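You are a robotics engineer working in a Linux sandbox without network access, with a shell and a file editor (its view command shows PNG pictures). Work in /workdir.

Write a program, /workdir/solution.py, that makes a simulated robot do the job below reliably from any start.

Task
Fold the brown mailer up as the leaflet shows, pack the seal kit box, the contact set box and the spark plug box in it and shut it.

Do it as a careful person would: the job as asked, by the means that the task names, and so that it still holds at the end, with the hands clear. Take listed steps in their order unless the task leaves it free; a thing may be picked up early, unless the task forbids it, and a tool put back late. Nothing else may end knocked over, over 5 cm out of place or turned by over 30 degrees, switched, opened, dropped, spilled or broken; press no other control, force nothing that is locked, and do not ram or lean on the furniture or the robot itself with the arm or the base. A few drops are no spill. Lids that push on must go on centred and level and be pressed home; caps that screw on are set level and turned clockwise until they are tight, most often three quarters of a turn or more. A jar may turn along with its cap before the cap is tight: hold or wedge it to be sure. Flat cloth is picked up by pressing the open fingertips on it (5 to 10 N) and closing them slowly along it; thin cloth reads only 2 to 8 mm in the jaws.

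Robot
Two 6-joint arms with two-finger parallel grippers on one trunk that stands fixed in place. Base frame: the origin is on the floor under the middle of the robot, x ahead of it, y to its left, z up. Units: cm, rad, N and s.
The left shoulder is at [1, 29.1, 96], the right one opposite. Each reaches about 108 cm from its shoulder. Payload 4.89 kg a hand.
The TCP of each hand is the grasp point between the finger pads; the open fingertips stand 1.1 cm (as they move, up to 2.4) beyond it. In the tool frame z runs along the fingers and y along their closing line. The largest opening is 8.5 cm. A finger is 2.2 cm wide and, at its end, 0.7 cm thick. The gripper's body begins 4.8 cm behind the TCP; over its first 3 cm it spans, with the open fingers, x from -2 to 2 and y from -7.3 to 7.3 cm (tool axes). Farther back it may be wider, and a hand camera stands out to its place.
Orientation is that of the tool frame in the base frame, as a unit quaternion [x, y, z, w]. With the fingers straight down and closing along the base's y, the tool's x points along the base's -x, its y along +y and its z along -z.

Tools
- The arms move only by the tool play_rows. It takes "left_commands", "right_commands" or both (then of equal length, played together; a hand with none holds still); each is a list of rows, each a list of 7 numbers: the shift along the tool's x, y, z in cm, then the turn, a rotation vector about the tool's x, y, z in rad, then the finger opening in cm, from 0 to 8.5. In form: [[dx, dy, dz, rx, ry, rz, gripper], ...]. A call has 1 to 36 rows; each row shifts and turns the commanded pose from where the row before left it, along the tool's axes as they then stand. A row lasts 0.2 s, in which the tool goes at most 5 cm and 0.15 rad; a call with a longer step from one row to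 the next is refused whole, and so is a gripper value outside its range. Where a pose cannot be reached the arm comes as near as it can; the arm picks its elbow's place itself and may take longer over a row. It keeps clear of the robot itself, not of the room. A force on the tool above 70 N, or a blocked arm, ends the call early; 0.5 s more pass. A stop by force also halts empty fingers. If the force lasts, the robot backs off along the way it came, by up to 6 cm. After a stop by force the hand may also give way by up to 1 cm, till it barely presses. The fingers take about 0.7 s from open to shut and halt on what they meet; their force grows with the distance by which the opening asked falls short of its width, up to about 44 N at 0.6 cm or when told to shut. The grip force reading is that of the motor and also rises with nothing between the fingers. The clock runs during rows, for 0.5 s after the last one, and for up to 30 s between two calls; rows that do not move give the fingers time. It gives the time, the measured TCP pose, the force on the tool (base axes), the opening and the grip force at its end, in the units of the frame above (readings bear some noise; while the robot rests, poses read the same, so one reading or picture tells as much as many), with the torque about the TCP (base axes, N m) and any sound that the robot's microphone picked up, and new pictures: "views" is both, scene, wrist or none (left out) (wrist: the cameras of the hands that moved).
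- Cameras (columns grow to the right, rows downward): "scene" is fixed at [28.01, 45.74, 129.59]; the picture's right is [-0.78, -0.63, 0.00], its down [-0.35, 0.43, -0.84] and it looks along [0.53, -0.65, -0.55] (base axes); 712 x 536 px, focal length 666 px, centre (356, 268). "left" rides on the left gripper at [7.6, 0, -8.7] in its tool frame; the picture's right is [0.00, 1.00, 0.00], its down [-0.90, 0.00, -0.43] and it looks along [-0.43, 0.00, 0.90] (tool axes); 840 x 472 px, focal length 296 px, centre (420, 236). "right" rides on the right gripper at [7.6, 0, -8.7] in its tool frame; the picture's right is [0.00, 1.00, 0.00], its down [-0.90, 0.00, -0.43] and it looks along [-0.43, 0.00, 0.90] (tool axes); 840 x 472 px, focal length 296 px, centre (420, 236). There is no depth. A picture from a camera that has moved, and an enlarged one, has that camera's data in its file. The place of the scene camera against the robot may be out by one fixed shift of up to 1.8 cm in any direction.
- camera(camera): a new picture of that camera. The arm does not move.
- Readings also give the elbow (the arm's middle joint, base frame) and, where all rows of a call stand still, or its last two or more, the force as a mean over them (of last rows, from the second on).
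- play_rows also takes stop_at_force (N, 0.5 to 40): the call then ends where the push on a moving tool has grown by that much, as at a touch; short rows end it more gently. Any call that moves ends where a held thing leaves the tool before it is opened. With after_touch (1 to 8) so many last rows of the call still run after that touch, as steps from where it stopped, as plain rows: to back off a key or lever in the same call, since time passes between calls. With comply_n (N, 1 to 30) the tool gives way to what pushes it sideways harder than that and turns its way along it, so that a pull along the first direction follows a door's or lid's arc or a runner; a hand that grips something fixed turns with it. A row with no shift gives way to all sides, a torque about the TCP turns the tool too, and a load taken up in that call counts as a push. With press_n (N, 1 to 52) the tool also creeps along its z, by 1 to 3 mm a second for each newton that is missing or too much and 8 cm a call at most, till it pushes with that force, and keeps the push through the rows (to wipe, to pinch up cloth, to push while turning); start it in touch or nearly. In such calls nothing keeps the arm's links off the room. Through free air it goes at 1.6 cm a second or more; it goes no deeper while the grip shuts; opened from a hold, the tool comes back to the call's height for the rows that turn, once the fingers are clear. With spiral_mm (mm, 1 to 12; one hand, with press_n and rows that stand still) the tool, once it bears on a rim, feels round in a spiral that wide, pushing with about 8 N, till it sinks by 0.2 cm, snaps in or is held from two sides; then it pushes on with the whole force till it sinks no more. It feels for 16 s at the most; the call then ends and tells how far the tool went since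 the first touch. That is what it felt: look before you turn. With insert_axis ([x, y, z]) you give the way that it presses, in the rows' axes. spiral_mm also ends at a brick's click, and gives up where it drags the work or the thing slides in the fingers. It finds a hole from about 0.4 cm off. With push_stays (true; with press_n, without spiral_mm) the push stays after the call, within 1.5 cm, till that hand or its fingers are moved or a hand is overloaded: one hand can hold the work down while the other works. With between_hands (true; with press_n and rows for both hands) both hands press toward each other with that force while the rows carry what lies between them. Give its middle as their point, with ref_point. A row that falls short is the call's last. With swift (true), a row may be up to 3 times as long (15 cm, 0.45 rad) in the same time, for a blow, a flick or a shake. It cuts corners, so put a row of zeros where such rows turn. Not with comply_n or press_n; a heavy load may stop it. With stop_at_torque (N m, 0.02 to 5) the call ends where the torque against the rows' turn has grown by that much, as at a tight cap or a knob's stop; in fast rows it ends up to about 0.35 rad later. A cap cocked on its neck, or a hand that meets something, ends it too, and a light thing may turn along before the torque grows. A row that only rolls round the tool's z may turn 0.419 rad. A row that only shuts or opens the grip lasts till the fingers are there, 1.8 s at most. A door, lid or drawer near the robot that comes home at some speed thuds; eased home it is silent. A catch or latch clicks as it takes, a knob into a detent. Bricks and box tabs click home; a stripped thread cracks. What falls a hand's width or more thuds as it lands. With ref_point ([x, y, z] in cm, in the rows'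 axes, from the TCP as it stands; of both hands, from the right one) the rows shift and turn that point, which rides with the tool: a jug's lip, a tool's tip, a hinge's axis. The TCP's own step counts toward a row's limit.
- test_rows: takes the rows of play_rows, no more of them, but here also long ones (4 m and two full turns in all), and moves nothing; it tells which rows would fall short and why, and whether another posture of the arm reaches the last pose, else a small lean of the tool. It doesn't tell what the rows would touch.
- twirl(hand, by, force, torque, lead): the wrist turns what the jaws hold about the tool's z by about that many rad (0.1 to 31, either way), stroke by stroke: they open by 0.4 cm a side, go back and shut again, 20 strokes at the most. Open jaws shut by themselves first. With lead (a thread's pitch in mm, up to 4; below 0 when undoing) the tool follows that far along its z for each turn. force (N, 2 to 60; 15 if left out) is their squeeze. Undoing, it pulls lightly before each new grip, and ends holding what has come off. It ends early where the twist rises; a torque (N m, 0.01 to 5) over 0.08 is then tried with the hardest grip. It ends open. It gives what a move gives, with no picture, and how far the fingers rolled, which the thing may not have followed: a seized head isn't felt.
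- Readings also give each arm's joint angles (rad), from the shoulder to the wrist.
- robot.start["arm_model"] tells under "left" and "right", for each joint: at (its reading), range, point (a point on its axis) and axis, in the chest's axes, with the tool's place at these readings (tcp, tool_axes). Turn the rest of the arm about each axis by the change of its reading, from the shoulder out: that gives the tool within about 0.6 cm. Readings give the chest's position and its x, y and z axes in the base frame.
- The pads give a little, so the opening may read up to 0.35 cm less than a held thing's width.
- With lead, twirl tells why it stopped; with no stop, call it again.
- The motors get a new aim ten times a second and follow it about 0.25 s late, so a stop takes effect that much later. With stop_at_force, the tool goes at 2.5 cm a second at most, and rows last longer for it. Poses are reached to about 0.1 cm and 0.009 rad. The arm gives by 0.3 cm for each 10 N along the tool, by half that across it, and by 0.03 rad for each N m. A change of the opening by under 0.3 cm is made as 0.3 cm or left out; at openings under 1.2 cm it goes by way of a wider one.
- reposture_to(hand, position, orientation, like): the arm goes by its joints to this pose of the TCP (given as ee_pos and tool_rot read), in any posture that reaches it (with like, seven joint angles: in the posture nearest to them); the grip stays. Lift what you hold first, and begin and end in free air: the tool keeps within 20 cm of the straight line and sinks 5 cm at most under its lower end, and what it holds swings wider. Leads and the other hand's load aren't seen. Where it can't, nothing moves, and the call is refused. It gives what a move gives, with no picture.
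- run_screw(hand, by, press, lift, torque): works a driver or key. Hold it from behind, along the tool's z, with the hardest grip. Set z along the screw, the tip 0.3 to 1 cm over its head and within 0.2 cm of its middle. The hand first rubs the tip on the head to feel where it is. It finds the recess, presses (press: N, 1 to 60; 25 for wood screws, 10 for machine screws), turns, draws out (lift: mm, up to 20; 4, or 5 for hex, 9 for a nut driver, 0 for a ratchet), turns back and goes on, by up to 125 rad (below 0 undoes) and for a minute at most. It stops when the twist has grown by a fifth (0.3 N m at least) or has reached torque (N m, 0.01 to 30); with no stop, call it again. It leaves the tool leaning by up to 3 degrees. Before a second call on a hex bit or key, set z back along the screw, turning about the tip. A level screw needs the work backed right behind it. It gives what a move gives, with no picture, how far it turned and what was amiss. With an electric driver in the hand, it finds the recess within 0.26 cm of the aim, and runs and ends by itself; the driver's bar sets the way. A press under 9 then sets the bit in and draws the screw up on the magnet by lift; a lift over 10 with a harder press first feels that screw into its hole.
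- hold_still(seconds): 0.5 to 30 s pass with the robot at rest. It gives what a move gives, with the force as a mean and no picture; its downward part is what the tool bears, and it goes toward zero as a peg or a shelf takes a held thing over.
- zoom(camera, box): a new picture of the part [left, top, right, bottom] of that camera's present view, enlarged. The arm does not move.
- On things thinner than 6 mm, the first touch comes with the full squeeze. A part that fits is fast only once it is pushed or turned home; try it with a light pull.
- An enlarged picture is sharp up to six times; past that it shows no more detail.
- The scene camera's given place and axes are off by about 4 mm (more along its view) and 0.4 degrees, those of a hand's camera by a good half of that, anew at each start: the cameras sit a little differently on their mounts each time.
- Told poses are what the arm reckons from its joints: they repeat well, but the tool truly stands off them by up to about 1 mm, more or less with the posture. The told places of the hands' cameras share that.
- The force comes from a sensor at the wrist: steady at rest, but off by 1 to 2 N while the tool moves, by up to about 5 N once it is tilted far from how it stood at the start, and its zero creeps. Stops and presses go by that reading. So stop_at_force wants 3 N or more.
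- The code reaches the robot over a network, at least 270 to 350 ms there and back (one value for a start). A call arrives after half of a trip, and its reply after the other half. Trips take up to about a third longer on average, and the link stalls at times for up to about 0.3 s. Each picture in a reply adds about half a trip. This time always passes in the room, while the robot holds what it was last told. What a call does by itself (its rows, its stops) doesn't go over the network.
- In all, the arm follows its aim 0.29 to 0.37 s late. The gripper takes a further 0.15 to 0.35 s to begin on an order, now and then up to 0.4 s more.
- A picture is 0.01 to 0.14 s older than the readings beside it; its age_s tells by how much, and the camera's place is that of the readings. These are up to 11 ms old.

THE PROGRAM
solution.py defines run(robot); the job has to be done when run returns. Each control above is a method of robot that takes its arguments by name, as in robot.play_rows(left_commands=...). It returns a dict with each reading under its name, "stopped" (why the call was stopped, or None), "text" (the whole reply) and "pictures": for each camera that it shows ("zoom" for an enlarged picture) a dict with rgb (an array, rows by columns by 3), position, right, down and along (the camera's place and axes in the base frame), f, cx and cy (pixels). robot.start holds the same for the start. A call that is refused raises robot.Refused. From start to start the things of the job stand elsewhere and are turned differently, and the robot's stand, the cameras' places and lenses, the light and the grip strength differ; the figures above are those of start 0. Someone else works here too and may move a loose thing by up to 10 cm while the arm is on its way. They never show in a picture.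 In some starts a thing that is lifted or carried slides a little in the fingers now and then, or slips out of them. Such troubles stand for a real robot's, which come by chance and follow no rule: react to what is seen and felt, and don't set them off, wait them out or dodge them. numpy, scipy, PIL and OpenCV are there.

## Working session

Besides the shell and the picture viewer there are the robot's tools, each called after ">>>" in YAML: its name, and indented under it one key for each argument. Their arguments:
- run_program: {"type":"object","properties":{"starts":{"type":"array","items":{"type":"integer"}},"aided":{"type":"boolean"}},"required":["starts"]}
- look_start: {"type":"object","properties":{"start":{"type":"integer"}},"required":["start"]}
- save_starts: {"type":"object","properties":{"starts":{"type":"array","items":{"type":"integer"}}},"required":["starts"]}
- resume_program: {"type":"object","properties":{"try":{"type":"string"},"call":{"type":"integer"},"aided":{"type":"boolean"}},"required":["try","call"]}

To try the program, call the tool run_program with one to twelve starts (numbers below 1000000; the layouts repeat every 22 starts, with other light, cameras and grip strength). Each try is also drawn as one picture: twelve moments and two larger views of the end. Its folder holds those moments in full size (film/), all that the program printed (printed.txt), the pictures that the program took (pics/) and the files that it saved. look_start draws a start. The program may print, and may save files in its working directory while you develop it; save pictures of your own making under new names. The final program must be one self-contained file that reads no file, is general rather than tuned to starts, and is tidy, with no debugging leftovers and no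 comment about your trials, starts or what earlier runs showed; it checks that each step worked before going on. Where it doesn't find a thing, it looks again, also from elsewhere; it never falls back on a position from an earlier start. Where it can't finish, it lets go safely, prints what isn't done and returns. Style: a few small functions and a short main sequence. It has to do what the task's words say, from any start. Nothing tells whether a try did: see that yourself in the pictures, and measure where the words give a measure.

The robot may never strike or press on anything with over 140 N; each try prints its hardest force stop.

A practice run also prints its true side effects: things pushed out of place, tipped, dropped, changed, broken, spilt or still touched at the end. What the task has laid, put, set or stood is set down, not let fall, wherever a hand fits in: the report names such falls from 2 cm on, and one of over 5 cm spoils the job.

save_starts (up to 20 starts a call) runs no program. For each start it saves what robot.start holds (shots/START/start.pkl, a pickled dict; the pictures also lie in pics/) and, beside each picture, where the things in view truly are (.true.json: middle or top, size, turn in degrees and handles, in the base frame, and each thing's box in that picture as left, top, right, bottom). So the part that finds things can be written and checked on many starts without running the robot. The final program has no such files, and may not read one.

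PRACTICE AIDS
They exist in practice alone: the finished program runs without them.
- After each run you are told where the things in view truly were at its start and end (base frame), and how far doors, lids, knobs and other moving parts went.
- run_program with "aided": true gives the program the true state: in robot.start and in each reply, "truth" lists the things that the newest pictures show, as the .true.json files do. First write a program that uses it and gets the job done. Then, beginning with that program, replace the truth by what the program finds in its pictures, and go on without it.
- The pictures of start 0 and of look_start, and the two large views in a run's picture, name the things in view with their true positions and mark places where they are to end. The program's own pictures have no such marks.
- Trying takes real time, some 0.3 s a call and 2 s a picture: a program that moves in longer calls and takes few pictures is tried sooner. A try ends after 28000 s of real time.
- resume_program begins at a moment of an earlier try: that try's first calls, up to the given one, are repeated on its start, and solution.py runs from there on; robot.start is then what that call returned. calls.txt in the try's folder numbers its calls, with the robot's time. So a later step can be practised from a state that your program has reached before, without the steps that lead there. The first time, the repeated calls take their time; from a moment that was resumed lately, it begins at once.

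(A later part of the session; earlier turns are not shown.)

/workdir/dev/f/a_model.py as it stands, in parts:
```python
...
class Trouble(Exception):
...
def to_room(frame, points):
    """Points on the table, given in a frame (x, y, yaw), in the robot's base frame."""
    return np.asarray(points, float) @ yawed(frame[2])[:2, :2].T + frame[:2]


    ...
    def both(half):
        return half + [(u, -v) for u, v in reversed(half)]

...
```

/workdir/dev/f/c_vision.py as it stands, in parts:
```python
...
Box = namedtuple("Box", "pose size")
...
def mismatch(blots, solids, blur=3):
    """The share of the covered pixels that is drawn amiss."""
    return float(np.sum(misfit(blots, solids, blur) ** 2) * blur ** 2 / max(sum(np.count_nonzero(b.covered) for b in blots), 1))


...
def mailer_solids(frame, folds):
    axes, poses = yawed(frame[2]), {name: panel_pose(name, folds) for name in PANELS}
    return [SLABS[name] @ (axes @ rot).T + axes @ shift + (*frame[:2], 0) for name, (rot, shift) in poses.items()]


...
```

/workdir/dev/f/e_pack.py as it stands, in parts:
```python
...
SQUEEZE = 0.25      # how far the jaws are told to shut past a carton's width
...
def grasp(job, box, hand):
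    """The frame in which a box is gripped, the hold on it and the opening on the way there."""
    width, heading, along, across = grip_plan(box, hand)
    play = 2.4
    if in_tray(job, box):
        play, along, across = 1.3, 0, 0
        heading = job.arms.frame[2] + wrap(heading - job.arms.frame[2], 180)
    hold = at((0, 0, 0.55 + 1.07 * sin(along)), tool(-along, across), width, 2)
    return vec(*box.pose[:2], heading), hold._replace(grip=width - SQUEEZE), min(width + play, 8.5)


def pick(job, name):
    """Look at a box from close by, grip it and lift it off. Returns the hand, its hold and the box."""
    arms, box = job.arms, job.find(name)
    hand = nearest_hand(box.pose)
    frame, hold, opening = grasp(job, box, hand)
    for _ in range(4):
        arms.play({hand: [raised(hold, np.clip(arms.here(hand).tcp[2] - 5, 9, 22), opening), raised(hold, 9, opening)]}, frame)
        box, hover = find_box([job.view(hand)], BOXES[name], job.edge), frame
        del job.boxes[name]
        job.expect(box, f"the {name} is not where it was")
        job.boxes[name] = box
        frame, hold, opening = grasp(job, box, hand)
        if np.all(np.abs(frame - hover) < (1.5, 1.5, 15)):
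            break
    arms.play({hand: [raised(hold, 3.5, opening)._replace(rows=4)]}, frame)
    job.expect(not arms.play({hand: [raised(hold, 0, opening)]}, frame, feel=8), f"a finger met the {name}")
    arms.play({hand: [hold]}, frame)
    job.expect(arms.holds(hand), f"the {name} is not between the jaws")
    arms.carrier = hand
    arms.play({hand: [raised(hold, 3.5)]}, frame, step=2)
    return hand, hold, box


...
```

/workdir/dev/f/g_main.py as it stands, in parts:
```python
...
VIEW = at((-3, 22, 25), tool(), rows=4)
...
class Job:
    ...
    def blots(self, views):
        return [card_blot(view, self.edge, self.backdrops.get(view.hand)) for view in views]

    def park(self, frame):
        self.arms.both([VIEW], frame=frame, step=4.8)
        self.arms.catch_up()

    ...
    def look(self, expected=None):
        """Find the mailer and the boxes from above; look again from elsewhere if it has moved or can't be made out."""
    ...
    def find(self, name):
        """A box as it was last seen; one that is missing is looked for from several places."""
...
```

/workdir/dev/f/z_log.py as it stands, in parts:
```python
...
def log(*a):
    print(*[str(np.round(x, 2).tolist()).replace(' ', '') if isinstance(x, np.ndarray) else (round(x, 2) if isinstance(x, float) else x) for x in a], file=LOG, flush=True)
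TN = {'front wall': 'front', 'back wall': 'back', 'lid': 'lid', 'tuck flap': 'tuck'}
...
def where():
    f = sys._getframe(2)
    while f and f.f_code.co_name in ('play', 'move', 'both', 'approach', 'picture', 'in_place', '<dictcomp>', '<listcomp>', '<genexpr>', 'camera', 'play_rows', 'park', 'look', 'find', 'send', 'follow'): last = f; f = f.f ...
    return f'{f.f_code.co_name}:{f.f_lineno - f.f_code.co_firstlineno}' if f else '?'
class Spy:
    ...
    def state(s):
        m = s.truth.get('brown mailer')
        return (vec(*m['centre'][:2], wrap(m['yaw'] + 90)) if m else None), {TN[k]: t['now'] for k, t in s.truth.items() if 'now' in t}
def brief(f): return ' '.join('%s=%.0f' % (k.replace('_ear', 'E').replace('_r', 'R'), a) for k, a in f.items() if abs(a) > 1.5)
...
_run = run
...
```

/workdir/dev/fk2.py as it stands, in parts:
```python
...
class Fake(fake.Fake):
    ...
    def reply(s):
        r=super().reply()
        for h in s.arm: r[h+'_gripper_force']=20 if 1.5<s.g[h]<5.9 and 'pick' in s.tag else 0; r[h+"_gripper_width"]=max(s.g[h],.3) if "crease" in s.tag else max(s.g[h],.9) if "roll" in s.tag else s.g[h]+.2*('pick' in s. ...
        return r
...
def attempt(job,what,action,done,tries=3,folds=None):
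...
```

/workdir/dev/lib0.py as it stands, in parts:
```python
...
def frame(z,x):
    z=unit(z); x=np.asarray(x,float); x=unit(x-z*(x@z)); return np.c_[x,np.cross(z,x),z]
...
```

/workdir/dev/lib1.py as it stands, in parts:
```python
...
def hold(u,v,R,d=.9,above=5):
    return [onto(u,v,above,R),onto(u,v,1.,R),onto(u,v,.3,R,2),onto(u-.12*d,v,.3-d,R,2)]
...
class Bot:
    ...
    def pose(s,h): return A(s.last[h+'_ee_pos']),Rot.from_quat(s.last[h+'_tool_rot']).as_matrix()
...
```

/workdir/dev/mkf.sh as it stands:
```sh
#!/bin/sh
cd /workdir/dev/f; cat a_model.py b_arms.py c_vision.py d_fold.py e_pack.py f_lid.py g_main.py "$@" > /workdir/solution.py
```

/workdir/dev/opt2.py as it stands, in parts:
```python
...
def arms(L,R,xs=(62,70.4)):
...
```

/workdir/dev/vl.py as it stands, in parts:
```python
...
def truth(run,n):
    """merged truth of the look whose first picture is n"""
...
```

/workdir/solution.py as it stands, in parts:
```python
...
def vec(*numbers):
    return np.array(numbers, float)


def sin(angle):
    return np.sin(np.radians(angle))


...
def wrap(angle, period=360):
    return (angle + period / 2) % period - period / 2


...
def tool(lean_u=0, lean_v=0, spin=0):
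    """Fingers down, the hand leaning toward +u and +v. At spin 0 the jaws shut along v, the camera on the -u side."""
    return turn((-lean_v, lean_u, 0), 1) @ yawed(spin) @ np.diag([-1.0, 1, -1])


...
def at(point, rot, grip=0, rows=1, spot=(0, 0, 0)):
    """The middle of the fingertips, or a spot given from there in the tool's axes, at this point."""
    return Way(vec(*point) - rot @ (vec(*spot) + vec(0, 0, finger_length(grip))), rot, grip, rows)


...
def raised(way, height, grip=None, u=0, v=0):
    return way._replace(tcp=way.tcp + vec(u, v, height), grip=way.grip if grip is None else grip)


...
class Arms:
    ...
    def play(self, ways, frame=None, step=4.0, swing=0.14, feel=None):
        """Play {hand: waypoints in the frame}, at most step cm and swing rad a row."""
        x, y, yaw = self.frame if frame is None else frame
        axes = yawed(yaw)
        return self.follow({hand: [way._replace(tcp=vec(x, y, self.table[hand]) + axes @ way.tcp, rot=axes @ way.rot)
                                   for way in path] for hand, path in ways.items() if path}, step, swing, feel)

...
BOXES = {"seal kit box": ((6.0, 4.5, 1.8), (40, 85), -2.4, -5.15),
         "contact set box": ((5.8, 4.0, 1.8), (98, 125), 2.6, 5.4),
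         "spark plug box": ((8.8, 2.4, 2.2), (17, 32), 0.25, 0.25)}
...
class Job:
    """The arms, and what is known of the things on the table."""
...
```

```bash
cd /workdir/dev; cat f/z_log.py f/z_res.py f/z_truth.py; cat lg.sh; cat fk2.py; ls /workdir /workdir/dev; ls /workdir/runs 2>/dev/null | tail -5
```

```text
# ======== dev: logging
import pickle, sys, time, traceback
LOG = open('log.txt', 'w')
def log(*a):
    print(*[str(np.round(x, 2).tolist()).replace(' ', '') if isinstance(x, np.ndarray) else (round(x, 2) if isinstance(x, float) else x) for x in a], file=LOG, flush=True)
TN = {'front wall': 'front', 'back wall': 'back', 'lid': 'lid', 'tuck flap': 'tuck'}
for _a, _b in (('left', ''), ('right', '_r')):
    for _k, _v in {'front ear': 'front_ear', 'back ear': 'back_ear', 'lid wing': 'wing', 'outer wall': 'outer', 'wall top': 'top', 'inner wall': 'inner'}.items(): TN[_a + ' ' + _k] = _v + _b
def where():
    f = sys._getframe(2)
    while f and f.f_code.co_name in ('play', 'move', 'both', 'approach', 'picture', 'in_place', '<dictcomp>', '<listcomp>', '<genexpr>', 'camera', 'play_rows', 'park', 'look', 'find', 'send', 'follow'): last = f; f = f.f_back
    return f'{f.f_code.co_name}:{f.f_lineno - f.f_code.co_firstlineno}' if f else '?'
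class Spy:
    def __init__(s, robot):
        s.r = robot; s.start = robot.start; s.Refused = robot.Refused; s.n = 0; s.job = None; s.truth = {}; s.fresh = set(); s.take(robot.start); s.fake = type(robot).__name__ == 'Fake'
    def take(s, r):
        for t in r.get('truth', []): k = t['name'].replace('brown mailer ', ''); s.truth[k] = t; s.fresh.add(k)
    def play_rows(s, **k):
        w = where()
        if s.fake: s.r.tag = w; s.r.job = s.job
        r = s.r.play_rows(**k); s.n += 1; a = s.job.arms; out = []; Y = yawed(a.frame[2])
        for h in HANDS:
            out.append(h[0].upper()); g = r[h + '_gripper_width']
            if h + '_commands' in k:
                p = vec(*r[h + '_ee_pos']) + Rotation.from_quat(r[h + '_tool_rot']).as_matrix()[:, 2] * finger_length(g)
                out.append((Y.T @ (p - vec(*a.frame[:2], 74))).round(1))
            out.append('F' + str((Y.T @ vec(*r[h + '_wrist_force'])).round().astype(int).tolist()).replace(' ', ''))
            if g > .1: out.append('g%.2f/%.0f' % (g, r[h + '_gripper_force']))
        extra = [l[:150] for l in r['text'].split('\n') if 'heard' in l or 'short' in l]
        log(s.n, w, 't%.0f' % r['t'], *out, (r['stopped'] or '')[:110], *extra)
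        return r
    def camera(s, **k):
        w = where(); r = s.r.camera(**k); s.n += 1; s.take(r)
        if not s.fake:
            a = s.job.arms; c = k['camera']
            P = dict(r['pictures'][c]); P['png'] = cv2.imencode('.png', P.pop('rgb'))[1]
            P.update(where=w, n=s.n, hand=c, truth={t['name'].replace('brown mailer ', ''): t for t in r.get('truth', [])}, frame=a.frame.copy(), folds=dict(s.job.folds), table=dict(a.table),
                     tool=(r.get(c + '_ee_pos') or a.reply.get(c + '_ee_pos'), r.get(c + '_tool_rot') or a.reply.get(c + '_tool_rot')))
            pickle.dump(P, open('p%03d.pkl' % s.n, 'wb'))
        return r
    def zoom(s, **k):
        r = s.r.zoom(**k); s.n += 1; s.take(r)
        if not s.fake: pickle.dump({t['name'].replace('brown mailer ', ''): t for t in r.get('truth', [])}, open('t%03d.pkl' % s.n, 'wb'))
        return r
    def __getattr__(s, k): return getattr(s.r, k)
    def state(s):
        m = s.truth.get('brown mailer')
        return (vec(*m['centre'][:2], wrap(m['yaw'] + 90)) if m else None), {TN[k]: t['now'] for k, t in s.truth.items() if 'now' in t}
def brief(f): return ' '.join('%s=%.0f' % (k.replace('_ear', 'E').replace('_r', 'R'), a) for k, a in f.items() if abs(a) > 1.5)
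_init = Job.__init__
def _init2(self, robot): _init(self, robot); robot.job = self
Job.__init__ = _init2
_print = print
def print(*a, **k):
    if 'file' not in k: log('PRINT', *a)
    _print(*a, **k)
_run = run
def run(robot):
    try: _run(Spy(robot))
    except Exception: log(traceback.format_exc()); raise


SHOTS = []
def snap(job, tag='', box=(215, 190, 455, 450)):
    r = job.robot; r.fresh = set()
    P = r.zoom(camera='scene', box=list(box))['pictures']['zoom']; f, folds = r.state()
    log('  ', tag, f, brief({k: a for k, a in folds.items() if k in [TN.get(n) for n in r.fresh] and k[:3] in ('lid', 'win', 'tuc', 'bac', 'fro') and 'ear' not in k}))
    SHOTS.append(cv2.putText(cv2.resize(P['rgb'][..., ::-1].copy(), (400, 430)), str(tag), (5, 25), 0, .8, (0, 255, 255), 2))
    S = SHOTS + [SHOTS[0] * 0] * (-len(SHOTS) % 4)
    cv2.imwrite('snaps.png', np.vstack([np.hstack(S[i:i + 4]) for i in range(0, len(S), 4)]))
def _run(robot):
    job = Job(robot); arms = job.arms
    job.edge = 46; job.folds.update(lid=-16)
    snap(job, 'start'); arms.frame = robot.state()[0]
    crease_flaps(job); job.look(); snap(job, 'creased'); job.folds.update(lid=-16)
    move = arms.move; k = [0]
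    def spy(*a, **kw):
        move(*a, **kw); k[0] += 1
        if k[0] > 2: snap(job, k[0])
    arms.move = spy
    shut_lid(job); arms.move = move; job.look()


# ======== dev: truth in place of vision
EDGES = [57,57,47,47,57,62,57,52,52,57,57,57,57,52,57,42,42,47,52,52,46,52]
MAILERS = [(67.4,-10.3),(66.4,4.2),(60,.1),(60.2,12.8),(70.9,.5),(73.5,4.7),(74.7,1.3),(69.5,6),(65.1,5),(75.5,4.8),(75.7,-7.6),(77.8,-3),(74.2,-10.7),(64.5,8.5),(78.4,17.2),(57.5,-.3),(55.6,2.8),(61.1,11.3),(69.5,13.8),(69.6,-10.5),(76.6,0),(66.4,9)]
def _boxes(self):
    for name in BOXES:
        t = self.robot.truth.get(name)
        if t and not (self.robot.fake and name in self.boxes): self.boxes[name] = Box(vec(*t['centre'][:2], t['yaw']), BOXES[name][0], round(t['centre'][2] - 74 - BOXES[name][0][2] / 2, 1))
def _look(self, expected=None, frame=None):
    self.park(frame); self.robot.fresh = set(); self.folds.update(expected or {})
    self.pictures = {h: self.picture(h) for h in HANDS}
    if self.robot.fake and self.edge: return
    self.robot.zoom(camera='scene', box=[0, 0, 20, 20])
    f, folds = self.robot.state(); folds = {k: a for k, a in folds.items() if k in [TN.get(n) for n in self.robot.fresh]}; self.arms.frame = f; self.folds.update(folds); _boxes(self)
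    log('   ', f, brief({k: a for k, a in folds.items()}), '| stale:', *[v for k, v in TN.items() if k not in self.robot.fresh and v in (expected or {})])
def _survey(self):
    _look(self, None, vec(66, 0, 0))
    self.edge = EDGES[int(np.argmin([np.hypot(*(self.arms.frame[:2] - m)) for m in MAILERS]))]
def _find(self, name, hand=None):
    if hand: self.picture(hand); _boxes(self); log('   ', name, self.boxes[name].pose)
    return self.boxes[name]
def _in_place(self, hands):
    for h in hands: self.picture(h)
    if self.robot.fake: return True
    f, _ = self.robot.state()
    return np.abs(wrap(f - self.arms.frame))[:2].max() < .6
def _calibrate(self):
    for way in (at((4, 25, 25), tool(0, 0, -75)), at((12, 21, 25), tool(0, 0, -150))):
        self.arms.both([way], step=4.8)
        for h in HANDS: self.picture(h)
    self.arms.both([at((4, 25, 25), tool(0, 0, -75)), VIEW], step=4.8)
Job.look, Job.survey, Job.find, Job.in_place, Job.calibrate = _look, _survey, _find, _in_place, _calibrate
def _bare(self, pts):
    return np.all((pts[:, 0] < np.where(pts[:, 1] < -30, 100, max(92, self.edge + 44))) & (np.abs(pts[:, 1]) < 53)) and not any(np.linalg.norm(pts - b.pose[:2], axis=1).min() < 2.5 for b in self.boxes.values())
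Job.bare = _bare
def fold(job, what, action, slack, **folds):
    action(); job.look(folds)
    bad = [n for n, a in folds.items() if job.folds[n] < a - slack]
    if bad: print('FAILED', what, bad); action(); job.look(folds); job.expect(all(job.folds[n] >= a - slack for n, a in folds.items()), what)
#!/bin/sh
# lg.sh RUNDIR FROM_PATTERN [TO_PATTERN]
sed -n "/$2/,/${3:-ZZZZZ}/p" /workdir/runs/$1/log.txt | sed -e 's/ [LR] F\[[^]]*\] *$//' -e 's/stopped in row/STOP/; s/the force on the tool changed by as much.*/felt/; s/the commanded pose.*//' | cut -c1-170
"""offline kinematic check of the f/ program: python3 fk2.py START [v]   env X,Y"""
import sys,os,numpy as np
sys.path.insert(0,'/workdir/dev')
import fake
from fake import A,Rot
from hand import parts
from scipy.spatial import cKDTree
class Fake(fake.Fake):
    low=[]; job=None; far=0
    def reply(s):
        r=super().reply()
        for h in s.arm: r[h+'_gripper_force']=20 if 1.5<s.g[h]<5.9 and 'pick' in s.tag else 0; r[h+"_gripper_width"]=max(s.g[h],.3) if "crease" in s.tag else max(s.g[h],.9) if "roll" in s.tag else s.g[h]+.2*('pick' in s.tag)
        return r
    def clear(s,i,near):
        W={}; f=s.job.arms.frame; Y=ns['yawed'](f[2])
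        for h,a in s.arm.items():
            p,R=a.fk(a.q)[:2]; p=p+[0,0,max(0,74-(parts(s.g[h])['tip']@R.T+p)[:,2].min())]; W[h]=np.concatenate(list(parts(s.g[h]).values()))@R.T+p
            X=(W[h]-[f[0],f[1],74])@Y
            if s.tag.split(':')[0] not in('pick','set_down','put_aside','pack','slide_blank','feel_table'):
                s.low.append(X[X[:,2]<2.8][::5,:2])
            B=a.balls(a.q,s.g[h]); s.far=max(s.far,(B[:,0]+B[:,3]-np.maximum(B[:,2]-74,0)*.2).max())
            P=parts(s.g[h])
            for nm in('cam','link','body'):
                d=(P[nm]@R.T+p)[:,2].min()-74
                if d<near.get(h[0]+nm+'-table',(9,))[0]: near[h[0]+nm+'-table']=(d-.5,i)
        d=cKDTree(W['left'][::2]).query(W['right'][::2],distance_upper_bound=4)[0].min()
        if d-1.5<near.get('hands',(9,))[0]: near['hands']=(d-1.5,i)
    def play_rows(s,**k):
        s.bot=1; r=super().play_rows(**k)
        if 'stop_at_force' in k and 'feel_table' in s.tag:
            h='left' if 'left_commands' in k else 'right'; p,R=s.cmd[h]; s.cmd[h]=(A([p[0],p[1],76.67]),R); s.arm[h].q=s.arm[h].ik(*s.cmd[h])[0]
            r=s.reply(); r['stopped']='force'
        return r
os.makedirs('/tmp/fk',exist_ok=True); os.chdir('/tmp/fk')
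ns={}; exec(open('/workdir/solution.py').read(),ns)
def attempt(job,what,action,done,tries=3,folds=None):
    if what.startswith(('move','lay','feel')):
        for i in range(tries):
            if done(): break
            if f.verbose or what[:4]=='move' or i: print('  -',what)
            action(); job.look()
        else: print('NOT DONE',what)
    elif 'ONLY' not in os.environ or what.startswith('pack'):
        action(); job.look()
        if 'front wall' in what: job.folds.update(lid=-15)
        if 'roll the left' in what: job.folds.update(outer=90)
        if what.startswith('pack'): job.boxes[what[9:]]=job.boxes[what[9:]]._replace(pose=job.arms.frame)
ns['attempt']=attempt
ns['fold']=lambda job,what,action,slack,**folds:(attempt(job,what,action,None),job.folds.update(folds))
if 'X' in os.environ: ns['work_place']=lambda job:A([float(os.environ['X']),float(os.environ.get('Y',0)),0])
for n in sys.argv[1].split(','):
    f=Fake(int(n),'v' in sys.argv); print('== start',n); ns['run'](f)
    print('t %.0f calls %d far %.0f'%(f.t,f.n,f.far),f.job.arms.frame.round(1),[b.pose.round().tolist() for b in f.job.boxes.values()] if 'v' in sys.argv else '')
if 'LOW' in os.environ:
    P=np.concatenate(f.low)
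    for u in range(-20,30,3):
        m=(P[:,0]>=u)&(P[:,0]<u+3)
        if m.any(): print('u',u,'v %.0f..%.0f'%(P[m,1].min(),P[m,1].max()))
/workdir:
dev
pics
runs
shots
solution.py
start0

/workdir/dev:
e1.py
e10.py
e11.py
e12.py
e13.py
e2.py
e3.py
e4.py
e5.py
e6.py
e7.py
e8.py
e9.py
f
fake.py
fk2.py
hand.py
lg.sh
lib0.py
lib1.py
mk.sh
mkf.sh
mont.py
ops.py
ops2.py
ops3.py
ops4.py
opt.py
opt2.py
pm.py
rect.py
tb.py
tops.py
tv.py
vl.py
032_start20
032_start5
033_start20
034_start20
035_start20
```

```bash
cd /workdir/dev && python3 - <<'E'
import re
p='f/e_pack.py'; s=open(p).read()
s=s.replace('''    """The frame in which a box is gripped, the hold on it and the opening on the way there."""''','''    """The frame in which a box is gripped, the opening on the way there, the hold on it and one that keeps it level."""''')
s=s.replace('''    hold = at((0, 0, 0.55 + 1.07 * sin(along)), tool(-along, across), width, 2)
    return vec(*box.pose[:2], heading), hold._replace(grip=width - SQUEEZE), min(width + play, 8.5)
''','''    hold, level = (at((0, 0, 0.55 + 1.07 * sin(along)), tool(-along, lean), width - SQUEEZE, 2) for lean in (across, 0))
    return vec(*box.pose[:2], heading), min(width + play, 8.5), hold, level
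''')
s=s.replace("frame, hold, opening = grasp(job, box, hand)","frame, opening, hold, level = grasp(job, box, hand)")
s=s.replace('''    arms.play({hand: [raised(hold, 3.5)]}, frame, step=2)
    return hand, hold, box''','''    arms.play({hand: [raised(hold, 3.5)]}, frame, step=2)
    return hand, level, box''')
open(p,'w').write(s)
p='f/z_log.py'; s=open(p).read()
s=s.replace("'send', 'follow')","'send', 'follow', 'view', 'see')")
s=s.replace('''_print = print''','''_see = Job.see
def _see2(self, views, expected=None):
    t0 = time.time(); ok = _see(self, views, expected); r = self.robot; f, folds = r.state()
    amiss = mismatch(self.blots(views), mailer_solids(self.arms.frame, self.folds))
    log('    SEE', ok, self.arms.frame, 'amiss %.4f' % amiss, brief(self.folds), '(%.0fs)' % (time.time() - t0))
    if f is not None:
        fresh = [TN.get(n) for n in r.fresh]
        log('    err', wrap(self.arms.frame - f), ' '.join('%s:%.0f(true)' % (k, a) for k, a in folds.items() if k in fresh and abs(a - self.folds[k]) > 6))
    r.fresh = set()
    return ok
Job.see = _see2
_find_box = find_box
def find_box(views, kind, edge):
    b = _find_box(views, kind, edge); name = [n for n, k in BOXES.items() if k is kind][0]; t = SPY.truth.get(name)
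    if len(views) == 1 or b is not None and t and np.hypot(*(b.pose[:2] - t['centre'][:2])) > 1.5:
        log('    BOX', name, None if b is None else b.pose, '' if b is None or b.size == kind.size else 'SIDE', 'true', t and vec(*t['centre'], t['yaw']))
    return b
_in_place = Job.in_place
def _in_place2(self):
    ok = _in_place(self); f = self.robot.state()[0]
    if not ok or f is not None and np.abs(wrap(self.arms.frame - f))[:2].max() > .5: log('    IN_PLACE', ok, self.arms.frame, f)
    return ok
Job.in_place = _in_place2
_survey = Job.survey
def _survey2(self): _survey(self); log('    EDGE', self.edge, {n: b.pose.round(1).tolist() for n, b in self.boxes.items()})
Job.survey = _survey2
_print = print''')
s=s.replace("    try: _run(Spy(robot))","    global SPY\n    SPY = Spy(robot)\n    try: _run(SPY)")
open(p,'w').write(s)
E
./mkf.sh z_log.py && python3 -m pyflakes ../solution.py 2>/dev/null | head; python3 -c "import ast;ast.parse(open('/workdir/solution.py').read())"; cat fake.py | head -120
```

```text
import numpy as np, pickle
from scipy.spatial.transform import Rotation as Rot
A=np.array
def rv(v): return Rot.from_rotvec(v).as_matrix()
class Arm:
    def __init__(s,m):
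        s.idx=[0,1,3,4,5,6]
        s.q0=A(m['at'])[s.idx]; s.P=A(m['point'])[s.idx]+[0,0,96]; s.W=A(m['axis'])[s.idx]; s.W/=np.linalg.norm(s.W,axis=1)[:,None]
        s.tcp=A(m['tcp'])+[0,0,96]; s.R0=Rot.from_matrix(A(m['tool_axes']).T).as_matrix(); s.rng=A(m['range'])[s.idx]; s.q=s.q0.copy()
    def fk(s,q):
        R=np.eye(3); t=np.zeros(3); Ps=[]; Ws=[]
        for i in range(6):
            p=R@s.P[i]+t; w=R@s.W[i]; Ps.append(p); Ws.append(w)
            D=rv(w*(q[i]-s.q0[i])); R=D@R; t=D@(t-p)+p
        return R@s.tcp+t,R@s.R0,A(Ps),A(Ws)
    def ik(s,p,R,q=None,it=40):
        q=(s.q if q is None else q).copy()
        for _ in range(it):
            x,Q,P,W=s.fk(q)
            e=np.r_[p-x,30*Rot.from_matrix(R@Q.T).as_rotvec()]
            if np.linalg.norm(e)<.01: break
            J=np.vstack([np.cross(W,x-P).T,30*W.T])
            d=J.T@np.linalg.solve(J@J.T+.5*np.eye(6),e)
            q=np.clip(q+d/max(1,np.abs(d).max()/.3),s.rng[:,0],s.rng[:,1])
        return q,np.linalg.norm(e)
    def balls(s,q,g):
        x,R,P,W=s.fk(q); out=[]
        def cap(a,b,r,name):
            for t in np.linspace(0,1,max(2,int(np.linalg.norm(b-a)/2.5))): out.append((*(a+(b-a)*t),r,name))
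        side=(P[4]-P[3])/np.linalg.norm(P[4]-P[3])
        cap(P[1],P[2]+side*13.1,5.8,0); cap(P[2]+side*13.1,P[2],5.8,0); cap(P[2],P[3],4.2,1)
        cap(P[3]-side*2,P[4],4.2,2)
        w3=x-R[:,2]*24.2; f=(w3-P[4])/10
        cap(P[4]-f*2,w3,4.2,3); cap(w3-R[:,2]*2,x-R[:,2]*11,4.3,4)
        T=lambda *v: x+R@A(v,float)
        cap(T(7.6,0,-9.5),T(8.6,0,-11.5),2.6,5); cap(T(-5,0,-11),T(-5,0,-13),2,5)
        tip=2.4-1.3*(g/8.5)**2
        for sg in (-1,1):
            cap(T(0,sg*(g/2+.4),tip-.9),T(0,sg*(g/2+.4),tip-3.5),.9,7)
            cap(T(0,sg*(g/2+1.6),tip-4.8),T(0,sg*(4.9+g*.07),-7),1.6,6); cap(T(0,sg*3,-8.5),T(0,0,-8),3,6)
        return A(out)
NAMES=['upper','fore','w1','w2','hand','cam','knuckle','finger']
import sys; sys.path.insert(0,'/workdir/dev')
from hand import parts
def polydist(X,poly):
    P=A(poly,float); Q=np.roll(P,-1,0); E=Q-P
    d=X[:,None,:2]-P; t=np.clip((d*E).sum(-1)/(E*E).sum(-1),0,1); e=np.linalg.norm(d-t[...,None]*E,axis=-1).min(1)
    cr=E[:,0]*d[...,1]-E[:,1]*d[...,0]; ins=(cr>=0).all(1)|(cr<=0).all(1)
    z=np.abs(X[:,2])-.15
    return np.where(ins,z,np.hypot(e,np.maximum(z,0)))
class Refused(Exception): pass
class Fake:
    Refused=Refused
    def __init__(s,n,verbose=True):
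        s.start=pickle.load(open(f'/workdir/shots/{n}/start.pkl','rb'))
        import json
        T={}
        for c in ['scene','left','right']:
            for t in json.load(open(f'/workdir/shots/{n}/pics/000_{c}.true.json'))['things']: T[t['name']]=t
        s.start['truth']=[dict(t,now=45) if 'now' in t else t for t in T.values()]
        s.arm={h:Arm(s.start['arm_model'][h]) for h in ('left','right')}
        s.cmd={h:s.arm[h].fk(s.arm[h].q)[:2] for h in s.arm}; s.g={h:8.5 for h in s.arm}; s.t=0; s.n=0; s.verbose=verbose; s.tag=''
    def reply(s):
        r=dict(s.start); r['t']=round(s.t,1); r['text']=''; r['pictures']=dict(r['pictures'],zoom=r['pictures']['scene'])
        for h,a in s.arm.items():
            p,R=a.fk(a.q)[:2]; r[h+'_ee_pos']=p.round(2).tolist(); r[h+'_tool_rot']=Rot.from_matrix(R).as_quat().round(3).tolist(); r[h+'_gripper_width']=s.g[h]
            r[h+'_joint angles']=np.insert(a.q,2,0).tolist()
        return r
    def note(s,bot,i,tag,S,place,SHAPES):
        s.bot,s.i0,s.tag,s.S,s.place,s.SHAPES=bot,i,tag,S,place,SHAPES
        if not hasattr(s,'over'): s.over={'left':{},'right':{}}; s.prev={'left':{},'right':{}}
    def clear(s,i,near):
        b=s.bot
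        for h,sts in b.sts.items():
            if s.i0+i<len(sts):
                st,f=sts[s.i0+i]; st=st or {}; a=s.prev[h]
                s.over[h]={k:a.get(k,s.S.get(k,0))*(1-f)+st.get(k,s.S.get(k,0))*f for k in {*a,*st}}
                if f==1: s.prev[h]=st; s.over[h]=dict(st)
        ang={**s.S,**s.over['left'],**s.over['right']}; pl={k:s.place(k,ang) for k in s.SHAPES}; W={}
        for h,a in s.arm.items():
            p,R=a.fk(a.q)[:2]; p=b.Y.T@(p-b.c); R=b.Y.T@R; W[h]={}
            z=(parts(s.g[h])['tip']@R.T+p)[:,2].min()
            if z<-.2: p=p+[0,0,.3-z]
            for nm,X in parts(s.g[h]).items():
                X=X@R.T+p; W[h][nm]=X
                def put(k,d):
                    k=h[0].upper()+nm+'-'+k
                    if d<near.get(k,(9,))[0]: near[k]=(d,i)
                if nm not in('tip','pad'): put('table',X[:,2].min())
                for k,(Q,t) in pl.items():
                    if nm=='tip' or nm=='pad' and Q[2,2]>.99: continue
                    Z=(X-t)@Q; Z=Z[np.abs(Z[:,2])<1.5]
                    if len(Z): put(k,polydist(Z,s.SHAPES[k]).min()+(.6 if nm=='pad' and(k=='base' or k in s.over[h]) else 0))
                for k,(lo,hi) in getattr(s,'blocks',{}).items():
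                    put(k,np.linalg.norm(np.maximum(0,np.maximum(A(lo)-X,X-A(hi))),axis=1).min())
        from scipy.spatial import cKDTree
        d=cKDTree(np.concatenate(list(W['left'].values()))).query(np.concatenate(list(W['right'].values())),distance_upper_bound=4)[0].min()
        if d-1.5<near.get('hands',(9,))[0]: near['hands']=(d-1.5,i)
    def play_rows(s,left_commands=None,right_commands=None,**kw):
        rows={h:r for h,r in (('left',left_commands),('right',right_commands)) if r}; s.n+=1
        n=len(next(iter(rows.values()))); near={}; worst=(99,); low=(99,); err={h:0 for h in rows}; marg={h:(9,) for h in rows}
        for i in range(n):
            for h in rows:
                r=A(rows[h][i]); assert np.linalg.norm(r[:3])<=5.001 and np.linalg.norm(r[3:6])<=(.42 if abs(r[3])+abs(r[4])<1e-9 else .1501),r
                p,R=s.cmd[h]; s.cmd[h]=(p+R@r[:3],R@rv(r[3:6])); s.g[h]=r[6]
                a=s.arm[h]; a.q,e=a.ik(*s.cmd[h]); err[h]=max(err[h],e)
                m=np.minimum(a.q-a.rng[:,0],a.rng[:,1]-a.q); m[4]=min(m[4],abs(np.sin(a.q[4]))); marg[h]=min(marg[h],(round(m.min(),2),int(m.argmin())))
            if hasattr(s,'bot'): s.clear(i,near)
            L,Rr=[s.arm[h].balls(s.arm[h].q,s.g[h]) for h in ('left','right')]
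            D=np.linalg.norm(L[:,None,:3]-Rr[None,:,:3],axis=2)-L[:,None,3]-Rr[None,:,3]
            k=np.unravel_index(D.argmin(),D.shape); worst=min(worst,(round(D.min(),1),NAMES[int(L[k[0],4])],NAMES[int(Rr[k[1],4])],i))
            for h,X in (('L',L),('R',Rr)):
                X=X[(X[:,4]<7)&(X[:,4]>0)]; z=X[:,2]-X[:,3]-74; low=min(low,(round(z.min(),1),h,NAMES[int(X[z.argmin(),4])]))
        s.t+=n*.2+.9
        m=[f'{k}:{d:.1f}@{i}' for k,(d,i) in sorted(near.items(),key=lambda x:x[1]) if d<.7]
        if worst[0]<2 and not {worst[1],worst[2]}<={'cam','knuckle','finger'}: m.append('GAP%s'%(worst,))
        if low[0]<1.5 and low[2] in('fore','w1','w2'): m.append('LOW%s'%(low,))
        m+=[f'IK {h} {e:.1f}' for h,e in err.items() if e>.05]+[f'LIM {h} j{x[1]+1} {x[0]}' for h,x in marg.items() if x[0]<.2]
        if (m or s.verbose) and not getattr(s,"quiet",0): print(s.n,s.tag,f'({n})',*m)
        return s.reply()
```

```bash
cd /workdir/dev && cat > f/z_truth.py <<'E'


# ======== dev: stubs for the offline kinematic check (fk2.py)
EDGES = [57,57,47,47,57,62,57,52,52,57,57,57,57,52,57,42,42,47,52,52,46,52]
MAILERS = [(67.4,-10.3),(66.4,4.2),(60,.1),(60.2,12.8),(70.9,.5),(73.5,4.7),(74.7,1.3),(69.5,6),(65.1,5),(75.5,4.8),(75.7,-7.6),(77.8,-3),(74.2,-10.7),(64.5,8.5),(78.4,17.2),(57.5,-.3),(55.6,2.8),(61.1,11.3),(69.5,13.8),(69.6,-10.5),(76.6,0),(66.4,9)]
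def _survey(self):
    self.park(vec(59, 0, 0)); self.arms.frame = self.robot.state()[0]
    self.edge = EDGES[int(np.argmin([np.hypot(*(self.arms.frame[:2] - m)) for m in MAILERS]))]
    if 'LOOKOUT' in __import__('os').environ:
        with suppress(Trouble): self.find('x')
    for name in BOXES:
        t = self.robot.truth[name]; self.boxes[name] = Box(vec(*t['centre'][:2], t['yaw']), BOXES[name][0])
    self.look()
def find_box(views, kind, edge):
    name = [n for n, k in BOXES.items() if k is kind][0]; job = SPY.job
    if 'pack' in where(): return Box(vec(*to_room(job.arms.frame, (0.4, kind.final)), job.arms.frame[2]), kind.size)
    return job.boxes[name]
def _calibrate(self):
    self.look()
    for way in (at((4, 25, 25), tool(0, 0, -75)), at((12, 21, 25), tool(0, 0, -150))): self.arms.both([way], step=4.8)
    self.arms.both([at((4, 25, 25), tool(0, 0, -75)), VIEW], step=4.8); self.backdrops = 1
def _bare(self, pts):
    return np.all((pts[:, 0] < np.where(pts[:, 1] < -30, 100, max(92, self.edge + 44))) & (np.abs(pts[:, 1]) < 53)) and not any(np.linalg.norm(pts - b.pose[:2], axis=1).min() < 2.5 for b in self.boxes.values())
Job.survey, Job.calibrate, Job.bare = _survey, _calibrate, _bare
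Job.view = lambda self, hand, picture=None: None
Job.see = lambda self, views, expected=None: True
Job.note_boxes = lambda self, views: None
Job.in_place = lambda self: True
E
python3 - <<'E'
p='/workdir/dev/fk2.py'; s=open(p).read()
s=s.replace("""    if what.startswith(('move','lay','feel')):""","""    if what.startswith(('move','lay','feel','set','pack')):""")
s=s.replace("""        if what.startswith('pack'): job.boxes[what[9:]]=job.boxes[what[9:]]._replace(pose=job.arms.frame)\n""","""        if 'roll the right' in what: job.tabs[-1]=2\n""")
s=s.replace("""def attempt(job,what,action,done,tries=3,folds=None):""","""def attempt(job,what,action,done,tries=4,folds=None):""")
s=s.replace("""'pick' in s.tag else 0""","""s.tag[:4] in('pick','set_','carr','put_') else 0""").replace("""s.g[h]+.2*('pick' in s.tag)""","""s.g[h]+.2*(s.tag[:4] in('pick','set_','carr','put_'))""")
s=s.replace("""r=super().reply()\n""","""r=super().reply(); r['stopped']=None\n""")
open(p,'w').write(s)
E
./mkf.sh z_log.py z_truth.py; LOOKOUT=1 timeout 500 python3 fk2.py 20,5 2>&1 | tail -60
```

```text
== start 20
  - move the seal kit box out of the way
  - lay the blank out
  - lay the blank out
61 fold_back_wall:11 (22) LIM left j6 0.15
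62 fold_back_wall:12 (6) LIM left j6 0.18
66 fold_back_wall:18 (25) LIM left j6 0.11
109 roll_side:24 (16) hands:-0.0@15
110 roll_side:26 (3) hands:-0.1@0
129 roll_side:24 (16) hands:-0.0@15
130 roll_side:26 (3) hands:-0.1@0
  - pack the boxes
  - pack the boxes
194 shut_lid:24 (20) LIM left j6 0.17
The mailer is folded, packed and shut.
t 552 calls 200 far 92 [62.  4.  0.] 
== start 5
  - move the contact set box out of the way
51 fold_back_wall:11 (22) LIM left j6 0.16
52 fold_back_wall:12 (6) LIM left j6 0.19
56 fold_back_wall:18 (25) LIM left j6 0.12
99 roll_side:24 (16) hands:-0.0@15
100 roll_side:26 (3) hands:-0.1@0
119 roll_side:24 (16) hands:-0.0@15
120 roll_side:26 (3) hands:-0.1@0
  - pack the boxes
  - pack the boxes
The mailer is folded, packed and shut.
t 518 calls 190 far 101 [70.4  4.   0. ] 
```

```bash
cd /workdir/dev && ./mkf.sh z_log.py
```

```text
(no output)
```

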